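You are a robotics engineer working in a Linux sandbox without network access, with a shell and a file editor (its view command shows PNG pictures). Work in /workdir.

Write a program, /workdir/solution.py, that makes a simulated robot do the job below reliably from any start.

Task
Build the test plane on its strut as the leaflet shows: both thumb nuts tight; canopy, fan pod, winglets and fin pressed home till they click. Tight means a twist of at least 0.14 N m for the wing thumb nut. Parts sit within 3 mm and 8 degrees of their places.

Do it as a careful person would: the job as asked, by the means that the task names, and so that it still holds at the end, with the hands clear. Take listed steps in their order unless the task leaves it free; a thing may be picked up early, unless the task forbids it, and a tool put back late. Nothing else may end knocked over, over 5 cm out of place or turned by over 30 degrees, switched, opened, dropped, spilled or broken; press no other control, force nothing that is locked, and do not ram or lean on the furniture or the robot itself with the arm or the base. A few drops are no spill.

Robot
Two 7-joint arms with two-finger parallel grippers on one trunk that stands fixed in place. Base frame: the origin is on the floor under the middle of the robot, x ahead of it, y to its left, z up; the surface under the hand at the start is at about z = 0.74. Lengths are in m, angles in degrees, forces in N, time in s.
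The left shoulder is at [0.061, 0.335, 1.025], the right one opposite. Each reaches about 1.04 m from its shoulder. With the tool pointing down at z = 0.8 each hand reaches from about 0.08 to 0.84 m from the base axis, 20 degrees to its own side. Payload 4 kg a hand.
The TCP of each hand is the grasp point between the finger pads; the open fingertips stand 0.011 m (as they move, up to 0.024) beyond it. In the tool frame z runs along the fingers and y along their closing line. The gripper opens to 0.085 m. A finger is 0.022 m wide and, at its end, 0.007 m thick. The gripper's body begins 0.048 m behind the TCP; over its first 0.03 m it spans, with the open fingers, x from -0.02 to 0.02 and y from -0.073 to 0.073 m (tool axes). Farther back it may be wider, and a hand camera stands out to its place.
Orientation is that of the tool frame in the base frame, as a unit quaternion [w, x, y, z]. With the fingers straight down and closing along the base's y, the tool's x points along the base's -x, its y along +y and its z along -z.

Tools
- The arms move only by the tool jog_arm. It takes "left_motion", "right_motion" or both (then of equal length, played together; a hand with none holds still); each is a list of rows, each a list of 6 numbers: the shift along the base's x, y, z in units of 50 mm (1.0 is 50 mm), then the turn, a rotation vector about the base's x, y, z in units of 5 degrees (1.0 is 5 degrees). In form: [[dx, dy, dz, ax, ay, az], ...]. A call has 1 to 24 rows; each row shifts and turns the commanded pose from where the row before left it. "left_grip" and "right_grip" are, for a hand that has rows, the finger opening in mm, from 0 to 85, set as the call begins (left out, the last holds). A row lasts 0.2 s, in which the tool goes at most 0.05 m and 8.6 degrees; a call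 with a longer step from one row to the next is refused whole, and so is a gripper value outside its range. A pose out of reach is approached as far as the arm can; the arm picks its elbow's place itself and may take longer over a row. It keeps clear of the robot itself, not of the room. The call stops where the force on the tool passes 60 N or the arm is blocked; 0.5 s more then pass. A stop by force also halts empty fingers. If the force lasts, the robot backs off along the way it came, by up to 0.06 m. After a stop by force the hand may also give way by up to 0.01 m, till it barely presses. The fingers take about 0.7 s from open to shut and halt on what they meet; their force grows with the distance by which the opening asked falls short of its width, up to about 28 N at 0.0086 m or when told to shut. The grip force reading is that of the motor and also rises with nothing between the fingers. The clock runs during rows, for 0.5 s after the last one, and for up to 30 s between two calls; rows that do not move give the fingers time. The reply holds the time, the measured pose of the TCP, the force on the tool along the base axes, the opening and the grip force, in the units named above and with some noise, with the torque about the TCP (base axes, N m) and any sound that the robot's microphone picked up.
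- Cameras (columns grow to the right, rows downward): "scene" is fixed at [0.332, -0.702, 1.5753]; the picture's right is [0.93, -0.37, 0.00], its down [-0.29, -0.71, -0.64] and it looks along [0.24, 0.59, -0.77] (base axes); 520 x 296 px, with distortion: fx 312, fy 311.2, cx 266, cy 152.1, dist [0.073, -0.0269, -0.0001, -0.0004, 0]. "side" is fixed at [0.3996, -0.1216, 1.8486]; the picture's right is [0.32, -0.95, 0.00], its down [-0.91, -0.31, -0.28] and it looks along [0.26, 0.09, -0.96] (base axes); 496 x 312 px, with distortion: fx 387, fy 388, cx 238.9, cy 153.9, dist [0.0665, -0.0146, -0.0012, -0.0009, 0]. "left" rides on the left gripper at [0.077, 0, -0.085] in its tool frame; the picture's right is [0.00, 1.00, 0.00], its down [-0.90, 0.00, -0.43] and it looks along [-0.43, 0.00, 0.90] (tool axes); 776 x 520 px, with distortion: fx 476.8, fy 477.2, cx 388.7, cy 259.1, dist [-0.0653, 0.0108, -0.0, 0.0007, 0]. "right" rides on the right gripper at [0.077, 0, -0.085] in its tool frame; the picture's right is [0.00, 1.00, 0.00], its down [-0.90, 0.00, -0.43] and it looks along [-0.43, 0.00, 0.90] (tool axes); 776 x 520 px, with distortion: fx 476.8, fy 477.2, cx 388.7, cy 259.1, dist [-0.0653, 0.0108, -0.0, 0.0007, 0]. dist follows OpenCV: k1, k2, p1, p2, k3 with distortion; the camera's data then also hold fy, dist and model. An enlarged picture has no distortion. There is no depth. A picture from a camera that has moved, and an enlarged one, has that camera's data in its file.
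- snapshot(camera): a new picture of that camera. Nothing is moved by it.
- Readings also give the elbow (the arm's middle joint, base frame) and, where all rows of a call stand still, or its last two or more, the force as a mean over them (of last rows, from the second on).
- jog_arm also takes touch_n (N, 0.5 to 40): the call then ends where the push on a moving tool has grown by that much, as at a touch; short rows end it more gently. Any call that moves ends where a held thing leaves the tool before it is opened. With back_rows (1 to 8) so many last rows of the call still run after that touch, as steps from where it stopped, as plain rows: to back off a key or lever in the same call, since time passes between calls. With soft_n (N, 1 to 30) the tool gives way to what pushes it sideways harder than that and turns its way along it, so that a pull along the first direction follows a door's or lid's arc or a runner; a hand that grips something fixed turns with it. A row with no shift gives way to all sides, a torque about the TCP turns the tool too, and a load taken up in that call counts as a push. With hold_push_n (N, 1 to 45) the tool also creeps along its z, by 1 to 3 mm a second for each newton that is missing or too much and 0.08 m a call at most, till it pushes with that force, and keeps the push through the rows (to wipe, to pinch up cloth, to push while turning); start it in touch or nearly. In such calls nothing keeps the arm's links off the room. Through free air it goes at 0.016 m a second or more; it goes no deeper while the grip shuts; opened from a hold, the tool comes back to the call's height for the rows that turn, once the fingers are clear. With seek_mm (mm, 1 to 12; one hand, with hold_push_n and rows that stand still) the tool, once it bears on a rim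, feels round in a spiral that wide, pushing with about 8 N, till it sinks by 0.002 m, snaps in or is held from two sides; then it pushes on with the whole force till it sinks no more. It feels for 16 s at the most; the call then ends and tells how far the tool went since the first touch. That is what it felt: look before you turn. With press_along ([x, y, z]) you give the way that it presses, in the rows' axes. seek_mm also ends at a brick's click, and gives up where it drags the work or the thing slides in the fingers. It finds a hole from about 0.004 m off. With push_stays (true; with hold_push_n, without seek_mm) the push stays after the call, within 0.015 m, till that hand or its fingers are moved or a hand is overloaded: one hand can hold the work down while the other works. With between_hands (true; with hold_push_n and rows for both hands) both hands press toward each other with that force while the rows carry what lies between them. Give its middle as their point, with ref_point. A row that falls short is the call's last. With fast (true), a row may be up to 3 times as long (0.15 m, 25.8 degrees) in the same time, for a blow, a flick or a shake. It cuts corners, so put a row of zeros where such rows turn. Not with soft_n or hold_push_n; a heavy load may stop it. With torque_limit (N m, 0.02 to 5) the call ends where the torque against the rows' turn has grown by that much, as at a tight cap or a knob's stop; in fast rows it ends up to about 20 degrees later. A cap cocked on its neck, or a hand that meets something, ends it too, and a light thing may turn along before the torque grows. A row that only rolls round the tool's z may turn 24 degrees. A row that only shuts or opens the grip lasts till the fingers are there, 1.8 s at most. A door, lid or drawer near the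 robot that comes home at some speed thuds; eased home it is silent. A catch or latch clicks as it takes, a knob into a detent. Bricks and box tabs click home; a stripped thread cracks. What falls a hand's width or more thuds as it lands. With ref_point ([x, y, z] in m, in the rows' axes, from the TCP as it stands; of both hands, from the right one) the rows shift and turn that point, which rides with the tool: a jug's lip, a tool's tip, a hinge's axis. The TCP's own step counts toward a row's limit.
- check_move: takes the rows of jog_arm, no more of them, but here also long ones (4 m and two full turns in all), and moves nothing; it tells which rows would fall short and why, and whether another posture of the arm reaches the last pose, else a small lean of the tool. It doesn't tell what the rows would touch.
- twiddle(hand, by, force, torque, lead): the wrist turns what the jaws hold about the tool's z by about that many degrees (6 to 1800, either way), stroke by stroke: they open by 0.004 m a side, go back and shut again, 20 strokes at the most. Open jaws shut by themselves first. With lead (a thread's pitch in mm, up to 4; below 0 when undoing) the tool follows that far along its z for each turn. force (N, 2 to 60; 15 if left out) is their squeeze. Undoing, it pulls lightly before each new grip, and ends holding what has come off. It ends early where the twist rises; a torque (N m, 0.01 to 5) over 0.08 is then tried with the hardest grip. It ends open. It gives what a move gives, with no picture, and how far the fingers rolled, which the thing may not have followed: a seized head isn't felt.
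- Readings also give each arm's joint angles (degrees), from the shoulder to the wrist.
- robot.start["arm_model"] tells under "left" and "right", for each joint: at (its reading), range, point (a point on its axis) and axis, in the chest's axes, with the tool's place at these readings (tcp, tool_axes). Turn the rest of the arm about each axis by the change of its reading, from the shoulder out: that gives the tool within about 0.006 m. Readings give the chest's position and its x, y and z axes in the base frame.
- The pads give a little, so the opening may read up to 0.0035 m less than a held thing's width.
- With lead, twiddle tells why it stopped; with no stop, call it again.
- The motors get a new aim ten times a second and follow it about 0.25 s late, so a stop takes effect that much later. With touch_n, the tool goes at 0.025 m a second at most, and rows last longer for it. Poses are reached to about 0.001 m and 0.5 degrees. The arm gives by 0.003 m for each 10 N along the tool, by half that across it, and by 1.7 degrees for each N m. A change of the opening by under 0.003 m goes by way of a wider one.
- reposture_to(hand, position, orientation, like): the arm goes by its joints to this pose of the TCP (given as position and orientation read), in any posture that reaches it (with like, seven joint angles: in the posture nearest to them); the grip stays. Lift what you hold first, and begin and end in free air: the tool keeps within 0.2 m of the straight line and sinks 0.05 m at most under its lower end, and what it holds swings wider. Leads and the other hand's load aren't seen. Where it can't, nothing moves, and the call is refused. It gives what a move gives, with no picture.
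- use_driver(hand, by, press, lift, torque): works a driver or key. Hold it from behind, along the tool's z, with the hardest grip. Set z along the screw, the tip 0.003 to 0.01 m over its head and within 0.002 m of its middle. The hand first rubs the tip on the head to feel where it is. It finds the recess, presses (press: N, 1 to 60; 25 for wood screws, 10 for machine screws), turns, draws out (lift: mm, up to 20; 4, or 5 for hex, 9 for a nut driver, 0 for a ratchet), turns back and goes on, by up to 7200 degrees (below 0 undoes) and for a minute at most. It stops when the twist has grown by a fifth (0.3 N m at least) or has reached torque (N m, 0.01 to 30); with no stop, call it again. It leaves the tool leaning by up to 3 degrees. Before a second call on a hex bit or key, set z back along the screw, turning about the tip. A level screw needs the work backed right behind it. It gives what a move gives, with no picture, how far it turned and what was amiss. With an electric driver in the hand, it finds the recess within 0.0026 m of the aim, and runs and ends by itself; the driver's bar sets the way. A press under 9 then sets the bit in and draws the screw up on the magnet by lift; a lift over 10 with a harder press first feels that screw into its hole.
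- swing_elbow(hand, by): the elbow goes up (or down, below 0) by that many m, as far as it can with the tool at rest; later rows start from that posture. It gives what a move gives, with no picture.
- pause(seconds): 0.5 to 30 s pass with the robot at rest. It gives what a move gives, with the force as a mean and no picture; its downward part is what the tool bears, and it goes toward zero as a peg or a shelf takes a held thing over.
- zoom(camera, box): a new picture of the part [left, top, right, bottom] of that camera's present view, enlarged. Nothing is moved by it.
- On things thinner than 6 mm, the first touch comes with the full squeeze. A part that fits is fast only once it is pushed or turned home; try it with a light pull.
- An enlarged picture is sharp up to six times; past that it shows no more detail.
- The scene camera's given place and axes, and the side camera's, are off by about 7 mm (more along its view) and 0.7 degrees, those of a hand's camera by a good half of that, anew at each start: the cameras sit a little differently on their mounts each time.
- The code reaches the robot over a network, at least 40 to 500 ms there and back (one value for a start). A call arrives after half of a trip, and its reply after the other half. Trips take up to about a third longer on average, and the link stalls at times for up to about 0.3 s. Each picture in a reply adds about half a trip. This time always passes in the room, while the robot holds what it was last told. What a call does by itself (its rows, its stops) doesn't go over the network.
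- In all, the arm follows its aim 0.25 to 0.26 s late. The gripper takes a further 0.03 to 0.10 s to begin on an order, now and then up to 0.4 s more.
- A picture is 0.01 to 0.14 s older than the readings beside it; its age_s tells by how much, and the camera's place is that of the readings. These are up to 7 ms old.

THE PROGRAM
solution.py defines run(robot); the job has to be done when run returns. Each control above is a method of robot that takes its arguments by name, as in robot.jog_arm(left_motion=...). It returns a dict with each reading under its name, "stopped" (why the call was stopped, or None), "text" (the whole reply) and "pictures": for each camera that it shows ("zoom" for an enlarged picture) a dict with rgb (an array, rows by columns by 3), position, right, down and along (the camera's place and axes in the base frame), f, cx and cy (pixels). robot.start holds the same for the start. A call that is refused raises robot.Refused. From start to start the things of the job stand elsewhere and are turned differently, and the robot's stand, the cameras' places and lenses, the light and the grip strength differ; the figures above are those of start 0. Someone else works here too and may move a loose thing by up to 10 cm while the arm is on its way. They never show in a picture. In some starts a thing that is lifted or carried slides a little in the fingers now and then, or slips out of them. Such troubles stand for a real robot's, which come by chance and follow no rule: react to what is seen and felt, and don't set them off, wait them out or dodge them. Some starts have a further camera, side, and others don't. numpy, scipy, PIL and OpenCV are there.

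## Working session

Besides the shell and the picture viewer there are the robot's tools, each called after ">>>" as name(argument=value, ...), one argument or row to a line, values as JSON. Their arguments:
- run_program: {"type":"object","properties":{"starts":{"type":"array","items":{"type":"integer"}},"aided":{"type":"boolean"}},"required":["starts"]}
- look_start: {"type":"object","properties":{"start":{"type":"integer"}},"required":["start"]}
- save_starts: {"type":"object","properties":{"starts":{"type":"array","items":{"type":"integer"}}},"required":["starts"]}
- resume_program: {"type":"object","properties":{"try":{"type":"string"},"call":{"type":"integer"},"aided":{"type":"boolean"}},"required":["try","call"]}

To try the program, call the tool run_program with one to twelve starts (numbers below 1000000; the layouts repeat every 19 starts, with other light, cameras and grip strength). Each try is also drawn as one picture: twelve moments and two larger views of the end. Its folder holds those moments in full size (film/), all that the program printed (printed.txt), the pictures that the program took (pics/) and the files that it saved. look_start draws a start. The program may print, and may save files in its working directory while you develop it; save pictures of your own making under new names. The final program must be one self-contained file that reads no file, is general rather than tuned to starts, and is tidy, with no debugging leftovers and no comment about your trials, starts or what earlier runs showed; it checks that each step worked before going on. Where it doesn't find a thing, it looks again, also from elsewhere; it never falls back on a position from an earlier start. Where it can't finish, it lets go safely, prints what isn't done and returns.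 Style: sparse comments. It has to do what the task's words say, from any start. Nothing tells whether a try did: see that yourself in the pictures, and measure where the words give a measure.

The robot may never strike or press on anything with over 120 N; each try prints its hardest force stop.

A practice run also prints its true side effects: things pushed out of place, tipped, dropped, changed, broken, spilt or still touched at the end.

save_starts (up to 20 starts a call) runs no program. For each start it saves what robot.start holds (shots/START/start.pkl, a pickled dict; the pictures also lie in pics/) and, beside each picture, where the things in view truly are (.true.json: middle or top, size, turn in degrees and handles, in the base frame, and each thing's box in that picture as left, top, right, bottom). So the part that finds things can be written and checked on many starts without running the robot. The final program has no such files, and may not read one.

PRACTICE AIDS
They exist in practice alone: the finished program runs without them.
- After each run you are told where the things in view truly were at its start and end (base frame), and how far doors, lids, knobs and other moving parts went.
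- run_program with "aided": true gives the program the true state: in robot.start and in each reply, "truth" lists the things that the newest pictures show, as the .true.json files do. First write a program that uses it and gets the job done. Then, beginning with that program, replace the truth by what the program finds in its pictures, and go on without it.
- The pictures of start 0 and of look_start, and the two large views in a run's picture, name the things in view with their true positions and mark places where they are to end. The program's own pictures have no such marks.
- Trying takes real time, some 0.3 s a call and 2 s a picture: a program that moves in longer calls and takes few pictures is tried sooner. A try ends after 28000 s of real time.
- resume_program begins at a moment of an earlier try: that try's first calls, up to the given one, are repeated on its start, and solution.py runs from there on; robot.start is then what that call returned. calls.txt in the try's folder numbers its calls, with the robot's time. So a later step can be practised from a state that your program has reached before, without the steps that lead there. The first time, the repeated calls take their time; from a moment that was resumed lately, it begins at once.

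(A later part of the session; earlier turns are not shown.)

```bash
cd /workdir; cat src/c_vision.py src/d_hand.py
```

```text
# ------------------------------------------------------------------ vision

# Log ratios red/green and green/blue against the mat, with their spreads.
COLOURS = {"mat": (0, 0, 0.07, 0.06), "white": (0.33, 0.02, 0.06, 0.05), "dark": (0.3, -0.03, 0.07, 0.06),
           "wood": (0.4, 0.21, 0.05, 0.06), "navy": (0.12, -0.3, 0.14, 0.08), "green": (-0.33, 0.32, 0.17, 0.09),
           "red": (1.35, 0.09, 0.3, 0.09), "orange": (0.98, 0.62, 0.14, 0.16), "yellow": (0.45, 0.85, 0.13, 0.24)}
CODE = {name: i for i, name in enumerate(COLOURS)}
ALIKE = np.eye(len(COLOURS))
ALIKE[CODE["navy"], CODE["dark"]] = ALIKE[CODE["white"], CODE["dark"]] = ALIKE[CODE["wood"], CODE["white"]] = 0.4
BLANK = 255


class View:
    """A picture with its camera; `mount` is the correction to the camera's stated pose."""

    def __init__(self, picture, mount, blockers=()):
        axes = np.array([picture["right"], picture["down"], picture["along"]]).T
        self.stated = pose(picture["position"], Rotation.from_matrix(axes).as_matrix())
        self.f = np.array([picture["f"], picture.get("fy", picture["f"])])
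        self.c = np.array([picture["cx"], picture["cy"]])
        self.dist = np.array(picture.get("dist", np.zeros(5)), float)
        self.rgb = picture["rgb"]
        self.size = np.array(self.rgb.shape[1::-1])
        self.mount, self.blockers = mount, list(blockers)
        self.nudge = np.zeros(3)
        self._tones = {}

    @property
    def T(self):
        return shifted(self.stated @ self.mount, self.nudge)

    def project(self, points):
        q = apply(inv(self.T), points)
        n = q[..., :2] / np.maximum(q[..., 2:], 1e-3)
        x, y = np.clip(n[..., 0], -2, 2), np.clip(n[..., 1], -2, 2)
        k1, k2, p1, p2 = self.dist[:4]
        r2 = x * x + y * y
        k = 1 + k1 * np.minimum(r2, 1.5) + k2 * np.minimum(r2, 1.5) ** 2
        return np.stack([x * k + 2 * p1 * x * y + p2 * (r2 + 2 * x * x),
                         y * k + 2 * p2 * x * y + p1 * (r2 + 2 * y * y)], -1) * self.f + self.c

    def on_level(self, pixels, z):
        K = np.array([[self.f[0], 0, self.c[0]], [0, self.f[1], self.c[1]], [0, 0, 1]])
        n = cv2.undistortPoints(np.array(pixels, float).reshape(-1, 1, 2), K, self.dist)[:, 0]
        T = self.T
        rays = np.c_[n, np.ones(len(n))] @ T[:3, :3].T
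        return T[:3, 3] + rays * ((z - T[2, 3]) / np.minimum(rays[:, 2], -1e-3))[:, None]

    def inside(self, pixels, border=2):
        return np.all((pixels >= border) & (pixels < self.size - 1 - border), axis=-1)

    def hidden(self, points, others=()):
        hidden = ~self.inside(self.project(points))
        for shape, T in self.blockers + list(others):
            back = inv(T)
            hidden |= shape.hides(apply(back, points), apply(back, self.T[:3, 3]), 0.3 * MM)
        return hidden

    def tones(self, blur):
        """Log brightness and two colour contrasts, which shadows change little."""
        if blur not in self._tones:
            logs = np.log(cv2.GaussianBlur(self.rgb.astype(np.float32), (0, 0), blur) + 40)
            mix = np.array([[0.33, 0.33, 0.33], [1.0, -1.0, 0], [0.5, 0.5, -1.0]], np.float32)
            self._tones[blur] = logs @ mix.T
        return self._tones[blur]

    def colours(self):
        logs = np.log(cv2.GaussianBlur(self.rgb.astype(np.float32), (0, 0), 0.6) + 8)
        teal = (logs[..., 1] - logs[..., 0] > 0.15) & (np.abs(logs[..., 1] - logs[..., 2]) < 0.22)
        logs -= np.median(logs[teal], axis=0) if teal.mean() > 0.02 else np.log([85, 120, 118])
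        a, b = logs[..., 0] - logs[..., 1], logs[..., 1] - logs[..., 2]
        codes = np.argmin([((a - a0) / sa) ** 2 + ((b - b0) / sb) ** 2 + 2 * np.log(sa * sb)
                           for a0, b0, sa, sb in COLOURS.values()], axis=0).astype(np.uint8)
        light = logs.mean(2)
        plain = (codes == CODE["white"]) | (codes == CODE["dark"]) | ((codes == CODE["mat"]) & (light < -1.15))
        codes[plain] = np.where(light > 0, CODE["white"], CODE["dark"])[plain]
        return codes

    def paint(self, shape, T, canvas, origin=0):
        """Draws the shape's solids in their colour codes, the nearer over the farther."""
        eye = apply(inv(T), self.T[:3, 3])
        pixels = (8 * (self.project(apply(T, shape.corners)) - origin)).astype(np.int32)
        pieces = zip(shape.solids, np.split(pixels, np.cumsum([len(s.corners) for s in shape.solids])))
        for solid, corners in sorted(pieces, key=lambda piece: -norm(piece[0].corners.mean(0) - eye)):
            cv2.fillConvexPoly(canvas, cv2.convexHull(corners), CODE[solid.colour], shift=3)
        return canvas

    def uncovered(self, others):
        """The pixels that are hidden neither by the fingers nor by the other things."""
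        canvas = np.full(self.rgb.shape[:2], BLANK, np.uint8)
        for shape, T in self.blockers:
            self.paint(shape, T, canvas)
        canvas = cv2.erode(canvas, np.ones((7, 7)))
        for shape, T in others:
            if apply(inv(self.T), T[:3, 3])[2] > 0:
                self.paint(shape, T, canvas)
        return cv2.erode(canvas, np.ones((5, 5))) == BLANK

    def patch(self, shape, T, free):
        """The shape drawn, the picture's colours and the free pixels, cut out with a border; and the cut's corner."""
        pixels = self.project(apply(T, shape.corners))
        border = int(6 * MM * self.f[0] / norm(T[:3, 3] - self.T[:3, 3])) + 1
        x0, y0 = low = np.clip(pixels.min(0) - border, 0, self.size).astype(int)
        x1, y1 = np.clip(pixels.max(0) + border + 1, 0, self.size).astype(int)
        drawn = np.full((y1 - y0, x1 - x0), BLANK, np.uint8)
        if drawn.size:
            self.paint(shape, T, drawn, low)
        return drawn, self.colours[y0:y1, x0:x1], free[y0:y1, x0:x1], low, border


def likeness(sights, shape, T, on_mat=True):
    """How well the colours in (view, free pixels) pairs agree with the shape, 0 to 1, and the area seen of it."""
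    odd = np.full(len(COLOURS), 0.5 * on_mat)
    odd[[CODE[s.colour] for s in shape.solids]], odd[CODE["mat"]] = on_mat, 0
    right, area, spilt = np.zeros(len(COLOURS)), np.zeros(len(COLOURS)), 0
    for view, free in sights:
        drawn, colours, free, _, border = view.patch(shape, T, free)
        inner = (drawn != BLANK) & free
        if inner.any():
            around = cv2.blur((drawn != BLANK).astype(np.float32), (2 * border - 1,) * 2) > 0.001
            pixel = (norm(T[:3, 3] - view.T[:3, 3]) / view.f[0]) ** 2
            right += np.bincount(drawn[inner], ALIKE[drawn[inner], colours[inner]], len(COLOURS)) * pixel
            area += np.bincount(drawn[inner], None, len(COLOURS)) * pixel
            spilt += odd[colours[around & free & ~inner]].sum() * pixel
    worst = np.min((right + 15 * MM ** 2) / (0.4 * area + 15 * MM ** 2), initial=1)
    return worst * right.sum() / (area.sum() + spilt + 20 * MM ** 2), area.sum()


def blobs(view, free, colours, height, on_mat=True):
    """Connected patches of the colours: their areas, and their middles on the level of `height`."""
    mask = (np.isin(view.colours, [CODE[c] for c in colours]) & free).astype(np.uint8)
    mask = cv2.morphologyEx(cv2.morphologyEx(mask, cv2.MORPH_CLOSE, np.ones((3, 3))), cv2.MORPH_OPEN, np.ones((3, 3)))
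    count, labels, stats, middles = cv2.connectedComponentsWithStats(mask)
    rim = cv2.dilate(labels.astype(np.float32), np.ones((9, 9))).astype(int) * (free & (labels == 0))
    green = np.bincount(rim[view.colours == CODE["mat"]], None, count) / (np.bincount(rim.ravel(), None, count) + 1)
    points = view.on_level(middles.clip(0, view.size), height)
    areas = stats[:, cv2.CC_STAT_AREA] * (norm(points - view.T[:3, 3]) / view.f[0]) ** 2
    return [(areas[i], points[i]) for i in range(1, count) if green[i] > 0.45 or not on_mat]


def onto_blob(view, free, shape, T, colours, point):
    """Slides the shape over the table until what is visible of its colours has its middle at the point."""
    for _ in range(3):
        drawn, _, clear, origin, _ = view.patch(shape, T, free)
        rows, columns = np.nonzero(np.isin(drawn, [CODE[c] for c in colours]) & clear)
        if not len(rows):
            break
        shift = point - view.on_level(origin + [columns.mean(), rows.mean()], point[2])[0]
        T = shifted(T, shift)
        if norm(shift) < 3 * MM:
            break
    return T


def find_edges(view, shape, T, reach, others=()):
    """For the shape's visible edge points: the picture's edge nearest to each, across the edge."""
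    eye = view.T[:3, 3]
    seen = shape.seen_edges(apply(inv(T), eye))
    seen = seen[~view.hidden(apply(T, shape.at[seen]), others)]
    at, along = apply(T, shape.at[seen]), shape.along[seen] @ T[:3, :3].T
    pixels = view.project(at)
    tangent = view.project(at + 0.1 * MM * along) - pixels
    scale = view.f[0] / norm(apply(T, shape.middle) - eye)
    keep = norm(tangent) > 0.025 * MM * scale
    seen, at, pixels, tangent = seen[keep], at[keep], pixels[keep], unit(tangent[keep])
    if len(at) < 3:
        return None
    normal = tangent[:, ::-1] * [1, -1]
    span = max(reach * scale, 2.0)
    blur = 0.7 if span < 8 else 1.2 if span < 20 else 2.4
    step = max(0.5, span / 16)
    offsets = np.arange(-int(span / step) - 2, int(span / step) + 3) * step
    profile = 0
    for slide in (-1.5, 0, 1.5):
        grid = ((pixels + slide * blur * tangent)[:, None] + offsets[:, None] * normal[:, None]).astype(np.float32)
        profile = profile + cv2.remap(view.tones(blur), grid[..., 0], grid[..., 1], cv2.INTER_LINEAR,
                                      borderMode=cv2.BORDER_REPLICATE) / 3
    slope = norm(profile[:, 2:] - profile[:, :-2]) / (2 * step) * blur
    before, middle, after = slope[:, :-2], slope[:, 1:-1], slope[:, 2:]
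    offsets = offsets[2:-2]
    merit = np.where((middle >= before) & (middle > after), np.sqrt(middle), 0) * np.exp(-0.7 * (offsets / span) ** 2)
    best = np.arange(len(at)), merit.argmax(1)
    bend = before[best] - 2 * middle[best] + after[best]
    offset = offsets[best[1]] + step * np.clip(0.5 * (before[best] - after[best]) / np.minimum(bend, -1e-9), -1, 1)
    strength = np.where(merit[best] > 0, np.clip((middle[best] - 0.006) / 0.03, 0, 1), 0)
    return dict(seen=seen, at=at, pixels=pixels, normal=normal, offset=offset, strength=strength, scale=scale)


class Fit:
    def __init__(self, T, score, count, spread):
        self.T, self.score, self.count, self.spread = T, score, count, spread


def fit_edges(views, shape, T, slack, reaches, others=(), mount_slack=None, nudge=0.0):
    """Moves the shape onto the edges in the views. `slack` holds, column by column, the shifts and turns
    (m, rad) that may be expected. With `mount_slack`, the camera's mount is fitted as well."""
    slack = np.diag(slack) if np.ndim(slack) == 1 else slack
    k = slack.shape[1]
    total = np.zeros(k + 6 + 3 * len(views))
    for reach in reaches:
        found = [find_edges(v, shape, T, reach * MM, others) for v in views]
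        centre = apply(T, shape.middle)
        rows = []
        for i, (view, e) in enumerate(zip(views, found)):
            if e is None:
                continue
            C = view.T
            J = np.stack([((view.project(e["at"] + 1e-4 * a) - e["pixels"]) * e["normal"]).sum(1) for a in np.eye(3)], 1)
            J /= 1e-4 * e["scale"]
            A = np.zeros((len(J), len(total)))
            A[:, :k] = np.c_[J, np.cross(e["at"] - centre, J)] @ slack
            if mount_slack is not None:
                A[:, k:k + 6] = -np.c_[J @ C[:3, :3], np.cross(e["at"] - C[:3, 3], J) @ C[:3, :3]] * mount_slack
            A[:, k + 6 + 3 * i:k + 9 + 3 * i] = -J * nudge
            rows.append(np.c_[A, e["offset"] / e["scale"], e["strength"]])
        if not rows:
            return Fit(T, 0.0, 0, np.inf)
        rows = np.vstack(rows)
        A, r, strength = rows[:, :-2], rows[:, -2], rows[:, -1]
        step = np.zeros(len(total))
        for width in np.array([0.8, 0.5, 0.35, 0.3, 0.3]) * reach * MM:
            w = strength / (1 + ((r - A @ step) / width) ** 2) ** 2 / max(2 * width, 0.6 * MM) ** 2
            H = A.T @ (A * w[:, None]) + np.eye(len(total))
            step = np.linalg.solve(H, A.T @ (w * r) - total)
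        total += step
        move = slack @ step[:k]
        T = shifted(turned(T, turn(move[3:], np.degrees(1)), centre), move[:3])
        if mount_slack is not None:
            move = step[k:k + 6] * mount_slack
            views[0].mount[:] = views[0].mount @ pose(move[:3], turn(move[3:], np.degrees(1)))
        for i, view in enumerate(views):
            view.nudge = view.nudge + nudge * step[k + 6 + 3 * i:k + 9 + 3 * i]
    score = np.mean(np.minimum(1, 2 * strength) * np.exp(-0.5 * ((r - A @ step) / (0.4 * MM)) ** 2))
    spread = np.sqrt(np.diag(slack @ np.linalg.inv(H)[:k, :k] @ slack.T))
    return Fit(T, score, len(r), spread)


# ------------------------------------------------------------------ motion

class Trouble(Exception):
    """A step did not work; it may be tried again."""


STILL = [0.0] * 6
TRAVEL_Z, STEEPEST = 0.97, 72


def rows_between(A, B, speed=48 * MM):
    shift, spin = B[:3, 3] - A[:3, 3], rotvec(B[:3, :3] @ A[:3, :3].T)
    if norm(shift) < 1e-5 and norm(spin) < 0.01:
        return []
    n = int(np.ceil(max(norm(shift) / speed, norm(spin) / 8.4)))
    return [[float(v) for v in np.r_[shift / n / 0.05, spin / n / 5]]] * n


class Hand:
    """One arm with its gripper and camera. `aim` follows the commanded pose of the tool."""
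    UPPER, FORE, WRIST = 0.4210, 0.3145, 0.3095

    def __init__(self, robot, side, start):
        self.robot, self.side = robot, side
        model = start["arm_model"][side]
        joints = apply(pose(start["chest position"], np.array(start["chest axes"]).T), model["point"])
        self.mirror = -np.sign(model["axis"][0][2])
        self.shoulder = np.r_[joints[0, :2], joints[1, 2]]
        self.home = pose(self.shoulder + [0.24, 0, 0.03], UPRIGHT)
        self.mount, self.offset = np.eye(4), np.zeros(3)
        self.lens = View(start["pictures"][side], self.mount)
        self.heard = []
        self.take(robot.start)
        self.aim = self.at

    def arm(self, T):
        """From the shoulder to the wrist, for one pose or many."""
        return T[..., :3, 3] - self.WRIST * T[..., :3, 2] - self.shoulder

    def spare(self, T):
        """By how much the arm could stretch further."""
        return self.UPPER + self.FORE - norm(self.arm(T))

    def posture(self, T):
        """The joint angles with the elbow up, and whether the arm can take them."""
        x, y, z = np.moveaxis(self.arm(T), -1, 0)
        a, b = self.UPPER, self.FORE
        c = np.clip(np.sqrt(x * x + y * y + z * z), 0.29, a + b - 1e-6)
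        pan = np.arctan2(y, x)
        lean = np.arccos(np.clip(z / c, -1, 1)) - np.arccos((a * a + c * c - b * b) / (2 * a * c))
        bend = np.pi - np.arccos((a * a + b * b - c * c) / (2 * a * b))
        M = Rotation.from_euler("zy", np.stack([-pan, -lean - bend], -1)).as_matrix() @ T[..., :3, :3]
        joints = np.degrees(np.stack([-pan, lean, 0 * pan, bend, np.arctan2(M[..., 1, 2], M[..., 0, 2]),
                                      np.arccos(M[..., 2, 2]), np.arctan2(-M[..., 2, 1], M[..., 2, 0])], -1))
        able = np.all(np.abs(joints[..., 4:] - [0, 62.5, 0]) < [110, 50.5, 145], -1) & (c > 0.3) & (self.spare(T) > 0)
        return joints * np.resize([self.mirror, 1], 7), able

    def within_reach(self, T, spare=6 * MM):
        """The pose, drawn towards the shoulder as far as the arm's length demands."""
        arm, T = self.arm(T), T.copy()
        room = np.sqrt(np.maximum((self.UPPER + self.FORE - spare) ** 2 - arm[..., 2] ** 2, 0))
        T[..., :2, 3] += arm[..., :2] * np.minimum(room / norm(arm[..., :2]) - 1, 0)[..., None]
        return T

    def overhead(self, T):
        T = T.copy()
        T[..., 2, 3] = np.maximum(T[..., 2, 3], TRAVEL_Z)
        return self.within_reach(T, 20 * MM)

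    def strain(self, T):
        """What it costs the arm to work at a pose; infinite where it cannot."""
        spare, arm, tilt = self.spare(T), self.arm(T), np.degrees(np.arccos(np.clip(-T[..., 2, 2], -1, 1)))
        inwards = -np.sign(self.shoulder[1]) * np.degrees(np.arctan2(arm[..., 1], arm[..., 0]))
        able = (spare > 7 * MM) & (tilt < STEEPEST) & (inwards > -70) & (inwards < 58)
        able &= self.posture(T)[1] & self.posture(self.overhead(T))[1]
        return np.where(able, tilt / 50 + 15 * np.maximum(0.025 - spare, 0) + np.maximum(inwards - 35, 0) / 100, np.inf)

    def take(self, reply):
        self.reply = reply
        w, x, y, z = reply[self.side + "_orientation"]
        self.at = pose(reply[self.side + "_position"] - self.offset, Rotation.from_quat([x, y, z, w]).as_matrix())
        self.opening = reply[self.side + "_grip_width"] / MM
        self.joints = np.array(reply[self.side + "_joint angles"])
        self.force = np.array(reply[self.side + "_ft_force"])
        self.heard += [line[7:] for line in reply["text"].splitlines() if line.startswith("heard: ")]
        return reply

    def jog(self, rows, grip=None, **options):
        for i in range(0, len(rows), 24):
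            options[self.side + "_motion"] = rows[i:i + 24]
            if grip is not None:
                options[self.side + "_grip"] = float(np.clip(grip, 0, 85))
            if self.take(self.robot.jog_arm(**options))["stopped"]:
                break

    def follow(self, legs, grip=None, rest=2, **options):
        """Goes through (pose, step length) pairs on straight lines; tells whether it got to the last."""
        poses = [self.aim] + [T for T, _ in legs]
        rows = [row for A, (B, speed) in zip(poses, legs) for row in rows_between(A, B, speed)]
        self.jog(rows + [STILL] * max(rest, not rows), grip, **options)
        distance, angle = apart(self.at, poses[-1])
        arrived = not self.reply["stopped"] and distance < 4 * MM and angle < 2.5
        if arrived and "out of reach" not in self.reply["text"]:
            self.aim = poses[-1].copy()
            if norm(self.force) < 3:
                self.aim[:3, 3] += 0.2 * (self.at - self.aim)[:3, 3]
                self.aim[:3, :3] = turn(rotvec(self.at[:3, :3] @ self.aim[:3, :3].T), 0.2) @ self.aim[:3, :3]
        else:
            self.aim = self.at
        return arrived

    def line(self, T, speed=25 * MM, **options):
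        return self.follow([(T, speed)], **options)

    def grip(self, opening):
        self.jog([STILL], opening)

    def push(self, direction, force, **options):
        self.jog([STILL] * 6, hold_push_n=force, press_along=direction.tolist(), **options)
        self.aim = self.at

    def reposture(self, T):
        x, y, z, w = Rotation.from_matrix(T[:3, :3]).as_quat()
        joints, able = self.posture(T)
        like = {"like": joints.tolist()} if able else {}
        try:
            self.take(self.robot.reposture_to(hand=self.side, position=(T[:3, 3] + self.offset).tolist(),
                                              orientation=[w, x, y, z], **like))
        except self.robot.Refused as error:
            raise Trouble(f"the {self.side} arm finds no way") from error
        self.aim = self.at

    def crossing(self, A, B):
        """Poses from A to B, turning the way round that keeps the last joint within its range."""
        x, y, z, w = Rotation.from_matrix(B[:3, :3] @ A[:3, :3].T).as_quat()
        yaw = np.degrees(2 * np.arctan2(z, w))
        lean = rotvec(turn(EZ, -yaw) @ B[:3, :3] @ A[:3, :3].T)
        (before, usual), after = self.posture(A), self.posture(B)[0]
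        expected = heading(self.arm(B)) - heading(self.arm(A)) - self.mirror * (after - (before if usual else self.joints))[6]
        yaw += 360 * np.round((expected - yaw) / 360)
        n = int(np.ceil(max(1, norm(B[:3, 3] - A[:3, 3]) / 0.044, np.hypot(yaw, norm(lean)) / 8.2)))
        return [self.within_reach(pose(A[:3, 3] + u * (B - A)[:3, 3], turn(EZ, u * yaw) @ turn(lean, u) @ A[:3, :3]))
                for u in np.arange(1, n + 1) / n]

    def travel(self, way_in, way_out=(), grip=None):
        """Leaves by one list of poses, crosses at the travelling height and comes in by another."""
        start, end = self.overhead(([self.aim] + list(way_out))[-1]), self.overhead(way_in[0])
        legs = [(T, 15 * MM) for T in way_out] + [(start, 35 * MM)] + [(T, 48 * MM) for T in self.crossing(start, end)]
        descent = [(T, 30 * MM) for T in way_in]
        if self.follow(legs + descent, grip):
            if abs(self.joints[2]) < 20:
                return
            self.follow([(T, 30 * MM) for T in way_in[-2::-1] + [end]])
        if self.reply["stopped"] or self.at[2, 3] < TRAVEL_Z - 0.05:
            raise Trouble(f"the {self.side} hand was stopped on its way")
        self.reposture(end)
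        if not self.follow(descent):
            raise Trouble(f"the {self.side} hand does not get there")

    def picture(self, target=None, radius=0.0):
        """A view of the hand's camera, enlarged around the target if there is one."""
        if target is None:
            picture = self.robot.snapshot(camera=self.side)["pictures"][self.side]
        else:
            lens = self.lens
            lens.stated = self.at @ CAMERA_IN_TOOL
            share = radius * lens.f[0] / norm(target - lens.T[:3, 3]) / (lens.size[1] / 2)
            half = lens.size / 2 * np.clip(share, 0.25, 1)
            centre = np.clip(lens.project(target), half, lens.size - half)
            reply = self.robot.zoom(camera=self.side, box=[int(v) for v in np.r_[centre - half, centre + half]])
            picture = reply["pictures"]["zoom"]
        view = View(picture, self.mount)
        view.stated = shifted(view.stated, -self.offset)
        view.blockers = [(gripper(round(self.opening), False), self.at)]
        return view

    def viewpoint(self, target, distance, yaw, lean=0):
        """A pose from which the camera looks at the target, leaning outwards as far as needed."""
        outwards = unit(cross(target - self.shoulder, EZ))
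        for more in range(0, 61, 5):
            R = turn(outwards, more) @ turn(EZ, yaw) @ UPRIGHT @ turn(EY, lean)
            T = pose(target - R @ apply(CAMERA_IN_TOOL, EZ * distance), R)
            if self.spare(T) > 0.03 and self.strain(T) < np.inf:
                return T
        return None
```

```bash
cd /workdir; cat src/e_scene.py dbg.py
```

```text
# ------------------------------------------------------------------- scene

ON_TABLE = np.array([5e-3, 5e-3, 2e-4, 1e-5, 1e-5, 0.15])
IN_RACK = np.array([1e-3, 1e-3, 2e-4, 0.01, 0.01, 0.01])
ANY_WAY = np.array([5e-3, 5e-3, 8e-3, 0.2, 0.2, 0.1])
PROPPED = {"wing", "tailplane"}
ROUND = {"thumb nut", "aerial"}
TWO_ENDED = {"servo", "canopy", "wing", "tailplane", "fan pod"}
RACK_SLOTS = [("fin", 0, 4.8), ("winglet", -44.5, 11), ("winglet", -88, 11), ("aerial", -130, 8)]
KIT_RADIUS = 0.62


class Part:
    """`T` is None while it is lost or in a hand; `views` are those that show it where it is."""

    def __init__(self, kind):
        self.kind, self.shape = kind, SHAPES[kind]
        self.T, self.views, self.last_seen = None, [], None
        self.mounted = self.racked = self.end_known = self.clicked = False

    @property
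    def centre(self):
        return apply(self.T, self.shape.middle)

    def lose(self, near):
        self.T, self.views, self.last_seen = None, [], near
        self.end_known = False


def shown_share(view, shape, T, others):
    points = apply(T, shape.skin[::len(shape.skin) // 40 + 1])
    return 1 - view.hidden(points, others).mean()


def best_views(views, shape, T, others, most=4):
    merits = [shown_share(v, shape, T, others) ** 2 * np.sqrt(v.f[0] / norm(T[:3, 3] - v.T[:3, 3])) for v in views]
    return [views[i] for i in np.argsort(merits)[::-1][:most] if merits[i] > 2]


def sweep(view, free, shape, colours, point, up, level):
    """Poses on one face that agree with a patch of colour, the best first."""
    guesses = [onto_blob(view, free, shape, shape.resting(up, yaw, point, level), colours, point)
               for yaw in np.arange(0, 360, 6 if shape.radius > 0.1 else 15)]
    return sorted(((likeness([(view, free)], shape, T)[0], T) for T in guesses), key=lambda g: -g[0])


def find_fuselage(views):
    sights = [(view, view.uncovered([])) for view in views]
    level = TABLE_Z + DECK_HEIGHT
    guesses = [pose(point - turn(EZ, yaw) @ [0.093, 0, 0], turn(EZ, yaw)) for view, free in sights
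               for area, point in blobs(view, free, ["wood"], level, False) if 2e-3 < area < 5e-3 for yaw in range(0, 360, 6)]
    scores = [likeness(sights, FUSELAGE, T, False)[0] for T in guesses]
    return guesses[np.argmax(scores)] if max(scores, default=0) > 0.55 else None


def calibrate(views, T):
    """Fits the fuselage and the mount of the camera that took the views."""
    mount, best = views[0].mount, None
    for shift in [0 * EX] + [s * 6 * MM * axis for axis in (EX, EY, EZ) for s in (1, -1)]:
        mount[:] = pose(shift)
        fit = fit_edges(views, FUSELAGE, T, [5e-3, 5e-3, 3e-4, 1e-5, 1e-5, 0.02],
                        [16, 13, 10, 8, 6, 5, 4, 3, 2, 1.5, 1, 1], mount_slack=np.repeat([4e-3, 8e-3], 3))
        if best is None or fit.score > best[0].score:
            best = fit, mount.copy()
        if fit.score > 0.53:
            break
    mount[:] = best[1]
    return best[0]


class Floor:
    """Where bare mat was seen, and how high the unknown things beside it may be."""
    CELL, CORNER, SIZE = 4 * MM, np.array([0.1, -1.1]), (290, 600)

    def __init__(self, views, known):
        cells = np.moveaxis(np.indices(self.SIZE), 0, -1) * self.CELL + self.CORNER
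        self.points = np.dstack([cells, np.full(self.SIZE, TABLE_Z)])
        self.bare, taken = np.zeros((2,) + self.SIZE, bool)
        for view in views:
            pixels = view.project(self.points)
            seen = view.inside(pixels) & (norm(self.points - view.T[:3, 3]) < 0.9)
            x, y = pixels[seen].round().astype(int).T
            mat = view.colours == CODE["mat"]
            light = view.tones(0.7)[..., 0]
            sure = mat & (light > np.median(light[mat]) - 0.35) if mat.any() else mat
            self.bare[seen] |= cv2.erode(sure.astype(np.uint8), np.ones((3, 3)))[y, x] > 0
            taken[seen] |= (view.uncovered(known) & ~mat)[y, x]
        taken = cv2.morphologyEx((taken & ~self.bare).astype(np.uint8), cv2.MORPH_OPEN, np.ones((2, 2))) > 0
        self.raise_over(taken)

    def raise_over(self, taken):
        # A thing may rise away from the robot as steeply as the leaflet does; past the mat's ends there may be a wall.
        depth = np.cumsum(taken, 0)
        depth -= np.maximum.accumulate(depth * self.bare, 0)
        height = taken * (16 * MM + 1.45 * self.CELL * np.maximum(depth - 4, 0)) * (np.cumsum(self.bare, 0) > 0)
        height[:, self.bare.sum(0) < 10] = 1
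        self.top = TABLE_Z + cv2.dilate(height, np.ones((3, 3)))

    def cell(self, points):
        index = np.clip(np.round((points[..., :2] - self.CORNER) / self.CELL), 0, np.array(self.SIZE) - 1).astype(int)
        return index[..., 0], index[..., 1]

    def gap_under(self, points):
        return (points[:, 2] - self.top[self.cell(points)]).min()

    def room(self, things):
        """For each cell, the distance to the nearest that is not bare mat."""
        bare = (self.bare & (self.top <= TABLE_Z)).astype(np.uint8)
        for shape, T in things:
            for solid in shape.solids:
                cv2.fillConvexPoly(bare, cv2.convexHull(np.c_[self.cell(apply(T, solid.corners))[::-1]].astype(np.int32)), 0)
        return cv2.distanceTransform(bare, cv2.DIST_L2, 5) * self.CELL


class Scene:
    """What is known of the fuselage, the rack, the parts and the mat around them."""

    def __init__(self, plane, places):
        self.plane, self.rack, self.places, self.filled = plane, None, places, {}
        kinds = ["wing", "tailplane", "canopy", "battery", "fan pod", "servo", "servo", "receiver", "nose weight",
                 "thumb nut", "thumb nut"] + [kind for kind, _, _ in RACK_SLOTS]
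        self.parts = [Part(kind) for kind in kinds]
        self.traces, self.floor = [], None

    def things(self, but=()):
        fixed = [(FUSELAGE, self.plane)] + [(RACK, self.rack)] * (self.rack is not None)
        return fixed + [(p.shape, p.T) for p in self.parts if p.T is not None and p not in but]

    def base(self, place):
        """The shape and pose of the thing that carries the place."""
        if place.base is None:
            return FUSELAGE, self.plane
        part = self.filled.get(place.base)
        return SHAPES[place.base.kind], self.seat(place.base) if part is None else part.T

    def seat(self, place):
        return self.base(place)[1] @ place.T

    def planned(self, before=None):
        """The parts still to be mounted, in their places."""
        places = itertools.takewhile(lambda place: place is not before, self.places)
        return [(SHAPES[place.kind], self.seat(place)) for place in places if place not in self.filled]

    def settle(self, part, T, views):
        part.T, part.views = T, list(views)
        self.traces.append((part.shape, T))

    def find_rack(self, views):
        others = self.things()
        for view in views:
            free = view.uncovered(others)
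            for area, point in blobs(view, free, ["dark", "red", "navy"], TABLE_Z + 17 * MM):
                if not 0.0095 < area < 0.02 or norm(point - self.plane[:3, 3]) > KIT_RADIUS:
                    continue
                score, T = sweep(view, free, RACK, ["dark"], point, EZ, TABLE_Z)[0]
                seen = best_views(views, RACK, T, others)
                fit = fit_edges(seen, RACK, T, ON_TABLE, [10, 6, 4, 2, 1.5], others)
                if score > 0.5 and fit.score > 0.35:
                    sights = [(v, v.uncovered(others)) for v in seen]
                    self.rack = max(fit.T, turned(fit.T, turn(EZ, 180), apply(fit.T, RACK.middle)), key=lambda T: sum(
                        likeness(sights, SHAPES[kind], T @ pose([0, y * MM, z * MM]), False)[0] for kind, y, z in RACK_SLOTS))
                    for part, (_, y, z) in zip(self.parts[-len(RACK_SLOTS):], RACK_SLOTS):
                        self.settle(part, self.rack @ pose([0, y * MM, z * MM]), views)
                        part.racked = True
                    return

    def refit(self, part, T, views, reaches):
        slack = ANY_WAY if part.kind in PROPPED else IN_RACK if part.racked else ON_TABLE
        if part.kind in ROUND and T[2, 2] ** 2 > 0.9:
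            slack = slack * [1, 1, 1, 1, 1, 0]
        return fit_edges(views, part.shape, T, slack, reaches, self.things([part]))

    def either_end(self, part, T, views, reaches):
        """The fits from the pose and from its half turn, the better first."""
        fit = self.refit(part, T, views, reaches)
        if part.kind not in TWO_ENDED or abs(fit.T[2, 2]) < 0.7:
            return fit, fit
        other = self.refit(part, turned(fit.T, turn(fit.T[:3, 2], 180), apply(fit.T, part.shape.middle)), views, reaches)
        return (fit, other) if fit.score >= other.score else (other, fit)

    def check(self, part, view):
        """Refines the part's pose from a close view; tells whether it is still there."""
        others = self.things([part])
        if shown_share(view, part.shape, part.T, others) < 0.3:
            return True
        earlier = best_views(part.views, part.shape, part.T, others, 2) if part.kind in PROPPED else []
        fit = self.refit(part, part.T, [view] + earlier, [3, 2, 1.5, 1, 0.7])
        free = view.uncovered([thing for thing in others if not (part.racked and thing[0] is RACK)])
        alike, area = likeness([(view, free)], part.shape, fit.T, not part.racked)
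        if area > 60 * MM ** 2 and (alike < 0.5 or fit.score < 0.12):
            return False
        self.settle(part, fit.T, part.views + [view])
        return True

    def aligned(self, place, view, others, but=()):
        """The pose of the place's base as this view shows it."""
        shape, T = self.base(place)
        mounted = [(p.shape, p.T) for p in self.parts if p.mounted and p not in but and p.shape is not shape]
        if place.base is None:
            return fit_edges([view], joined([(shape, T)] + mounted, T), T, [1e-3, 1e-3, 1e-4, 1e-5, 1e-5, 1e-3],
                             [2, 1.5, 1, 0.7], others).T
        return fit_edges([view], shape, T, [1e-3, 1e-3, 2e-4, 1e-5, 1e-5, 4e-3], [2.5, 1.5, 1, 0.7], others + mounted).T

    def recognise(self, part, views, fallen=False):
        """Looks for the part among the patches of colour that nothing else accounts for."""
        shape, others = part.shape, self.things([part])
        colours = {s.colour for s in shape.solids}
        free = {view: view.uncovered(others) for view in views}
        ups, part.racked = shape.rests if fallen else [EZ], False
        size = ConvexHull(shape.corners).area / 4
        seeds = [(abs(np.log(area / size)), view, point) for view in views
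                 for area, point in blobs(view, free[view], colours, TABLE_Z + 12 * MM)
                 if 0.25 < area / size < 2.5 and norm(point - self.plane[:3, 3]) < KIT_RADIUS]
        best, tried = (0, None), []
        for _, view, point in sorted(seeds, key=lambda seed: seed[0]):
            if sum(norm(point - p) < 0.02 for p in tried) > 1:
                continue
            tried.append(point)
            guesses = sorted((sweep(view, free[view], shape, colours, point, up, TABLE_Z)[0] for up in ups),
                             key=lambda g: -g[0])
            for score, T in guesses[:3]:
                if score < 0.4:
                    break
                seen = best_views(views, shape, T, others)
                reaches = [12, 9, 6, 4, 3, 2, 1.5, 1] if part.kind in PROPPED else [4, 3, 2, 1.5, 1]
                fit = self.either_end(part, T, seen, reaches)[0]
                alike = likeness([(v, free[v]) for v in seen], shape, fit.T)[0]
                if alike > 0.6 and alike + fit.score > best[0]:
                    best = alike + fit.score, fit.T
            if best[0] > 1.4:
                break
        if best[0] > 1.0:
            self.settle(part, best[1], views)


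# ======== development only
import pickle, os, time, glob, sys, traceback
from PIL import Image
def desc(T): return f"{np.round(T[:3,3]*1000,1)} {np.round(Rotation.from_matrix(T[:3,:3]).as_euler('ZYX',degrees=True),1)}"
np.set_printoptions(suppress=True,linewidth=200)
LOG=None; NC=[0]; NP=[0]; TT=[0]
def log(*a): print(*a,file=LOG,flush=True)
class Wrap:
    def __init__(s,r): s.r=r; s.start=r.start; s.Refused=r.Refused
    def __getattr__(s,n):
        f=getattr(s.r,n)
        def g(**k):
            NC[0]+=1; r=f(**k)
            if n in('snapshot','zoom'): return r
            side=k.get('hand') or ('left' if 'left_motion' in k else 'right'); TT[0]=r['t']
            ex=[l for l in r['text'].split('\n') if not l.startswith(('left_','right_','chest','t:','left j','right j'))]
            ex=[l.replace("the commanded pose now lies on the row's line, as far along as the tool got",'').replace('the force on the tool changed by as much as was asked','TOUCH') for l in ex]
            o={a:(len(b) if 'motion' in a else np.round(b,2).tolist() if a!='hand' else '') for a,b in k.items() if a not in('like','orientation','position','hand')}
            w,x,y,z=r[side+'_orientation']; R=Rotation.from_quat([x,y,z,w]).as_matrix()
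            log(f"#{NC[0]} t{r['t']:.0f} {n[:4]} {side[0]}",' '.join(f"{a.split('_')[-1] if a.startswith(side) else a}={b}" for a,b in o.items()),'->',np.round(np.array(r[side+'_position'])*1000,1),f"tilt{angle(R[:,2],-EZ):.0f}",'F',r[side+'_ft_force'],f"w{r[side+'_grip_width']*1000:.1f}",'J',np.round(r[side+'_joint angles'])[[2,6]],*ex)
            return r
        return g
_picture=Hand.picture
def picture(self,target=None,radius=0.0):
    v=_picture(self,target,radius); NP[0]+=1; v.name=f'v{NC[0]:03d}'
    Image.fromarray(v.rgb).save(v.name+'.jpg',quality=93)
    pickle.dump(dict(position=v.stated[:3,3],right=v.stated[:3,0],down=v.stated[:3,1],along=v.stated[:3,2],f=v.f[0],fy=v.f[1],cx=v.c[0],cy=v.c[1],dist=v.dist,mount=v.mount.copy(),tool=self.at,opening=self.opening,side=self.side),open(v.name+'.pk','wb'))
    log(f'#{NC[0]} picture',v.name,'zoom' if target is not None else 'wide'); return v
Hand.picture=picture
_fit=fit_edges; FITS=[]
def kind_of(shape): return next((k for k,s in SHAPES.items() if s is shape),'fuselage' if shape is FUSELAGE else 'rack' if shape is RACK else 'joined')
def fit_edges(views,shape,T,*a,**k):
    f=_fit(views,shape,T,*a,**k); who=[sys._getframe(i).f_code.co_name for i in (1,2,3)]
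    if 'recognise' not in who and 'find_rack' not in who:
        d=inv(T)@f.T
        log('   fit',who[who[0]=='refit'],kind_of(shape),f'score {f.score:.2f} n{f.count}','moved',np.round(d[:3,3]*1000,1),np.round(rotvec(d[:3,:3]),1))
        FITS.append((views[0].name,kind_of(shape),T,f.T,who[who[0]=='refit'])); pickle.dump(FITS,open('fits.pk','wb'))
    return f
_like=likeness
def likeness(*a,**k):
    r=_like(*a,**k)
    if sys._getframe(1).f_code.co_name in('check','verify','sits'): log('   alike',round(r[0],2),round(r[1]/MM**2))
    return r
_rec=Scene.recognise
def recognise(self,part,views,*a,**k):
    t=time.process_time(); r=_rec(self,part,views,*a,**k); log('  recognise',part.kind,len(views),a,k,part.T is not None and desc(part.T),f'{time.process_time()-t:.1f}s'); return r
Scene.recognise=recognise
_shift=Builder.shift
def shift(self,part,place,move):
    t=lambda w:f"{angle(w.poses[0][:3,2],-EZ):.0f}"
    log('== MOVE',part.kind,move.hand.side,'relay' if move.offset is None else f'mount roll{angle(move.offset[:3,2],EZ):.0f}',f'w{move.grasp.width:.0f} sq{move.grasp.square} tilt {t(move.pick[0])}/{t(move.put[0])} cost {move.cost:.1f} from',desc(part.T),'to',desc(move.goal))
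    try: return _shift(self,part,place,move)
    except Trouble as e: log('!! TROUBLE',e); raise
Builder.shift=shift
_ver=Builder.verify
def verify(self,part,place,*a,**k):
    r=_ver(self,part,place,*a,**k)
    log('== SITS',part.kind,part.T is not None and desc(inv(self.scene.seat(place))@part.T),'clicked' if part.clicked else ''); return r
Builder.verify=verify
def save(b):
    sc=b.scene; ix=lambda p:sc.parts.index(p)
    pickle.dump(dict(plane=sc.plane,rack=sc.rack,floor=(sc.floor.bare,sc.floor.top.astype(np.float16)),parts=[{k:v for k,v in p.__dict__.items() if k not in('shape','views')} for p in sc.parts],filled={sc.places.index(pl):ix(p) for pl,p in sc.filled.items()},tight=[sc.places.index(p) for p in b.tight],hands=[(h.mount,h.offset,h.aim) for h in b.hands],traces=[(kind_of(s),T) for s,T in sc.traces]),open(f'state{NC[0]:03d}.pk','wb'))
    log('-- state',NC[0])
_step=Builder.step
def step(self,place):
    if STOP_AT and place.kind==STOP_AT: raise SystemExit
    save(self)
    try: return _step(self,place)
    except Trouble as e: log('!! step',e); raise
Builder.step=step
_tighten=Builder.tighten
def tighten(self,place):
    save(self); log('== TIGHTEN'); return _tighten(self,place)
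Builder.tighten=tighten
def restore(b,path):
    d=pickle.load(open(path,'rb')); sc=b.scene=Scene(d['plane'],leaflet()); sc.rack=d['rack']
    sc.floor=Floor([],[]); sc.floor.bare=d['floor'][0]; sc.floor.top=np.where(d['floor'][1]<0.745,TABLE_Z,d['floor'][1].astype(float))
    for p,x in zip(sc.parts,d['parts']): p.__dict__.update(x)
    sc.filled={sc.places[i]:sc.parts[j] for i,j in d['filled'].items()}; b.tight={sc.places[i] for i in d['tight']}
    sc.traces=[(SHAPES[k],T) for k,T in d['traces']]
    for h,(m,o,a) in zip(b.hands,d['hands']): h.mount[:]=m; h.offset=o; h.take(h.reply); h.aim=h.at
    b.planner=Planner(sc,b.hands); b.map_floor=lambda:None
_run=run; _init=Hand.__init__
def run(robot):
    global LOG
    LOG=open('log.txt','w'); robot=Wrap(robot)
    if RESUME:
        folder,call=RESUME; NC[0]=call
        st=pickle.load(open(f"/workdir/shots/{int(folder.split('start')[1])%19}/start.pkl",'rb'))
        Hand.__init__=lambda s,r,side,start:_init(s,r,side,st)
        Builder.survey=lambda b:restore(b,f'/workdir/runs/{folder}/state{call:03d}.pk')
    try: _run(robot)
    except SystemExit: print('stopped on purpose')
    except Exception: log(traceback.format_exc()); print(traceback.format_exc()[-600:])
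    print('sim time',TT[0],'calls',NC[0],'pictures',NP[0],'cpu',round(time.process_time()))
```

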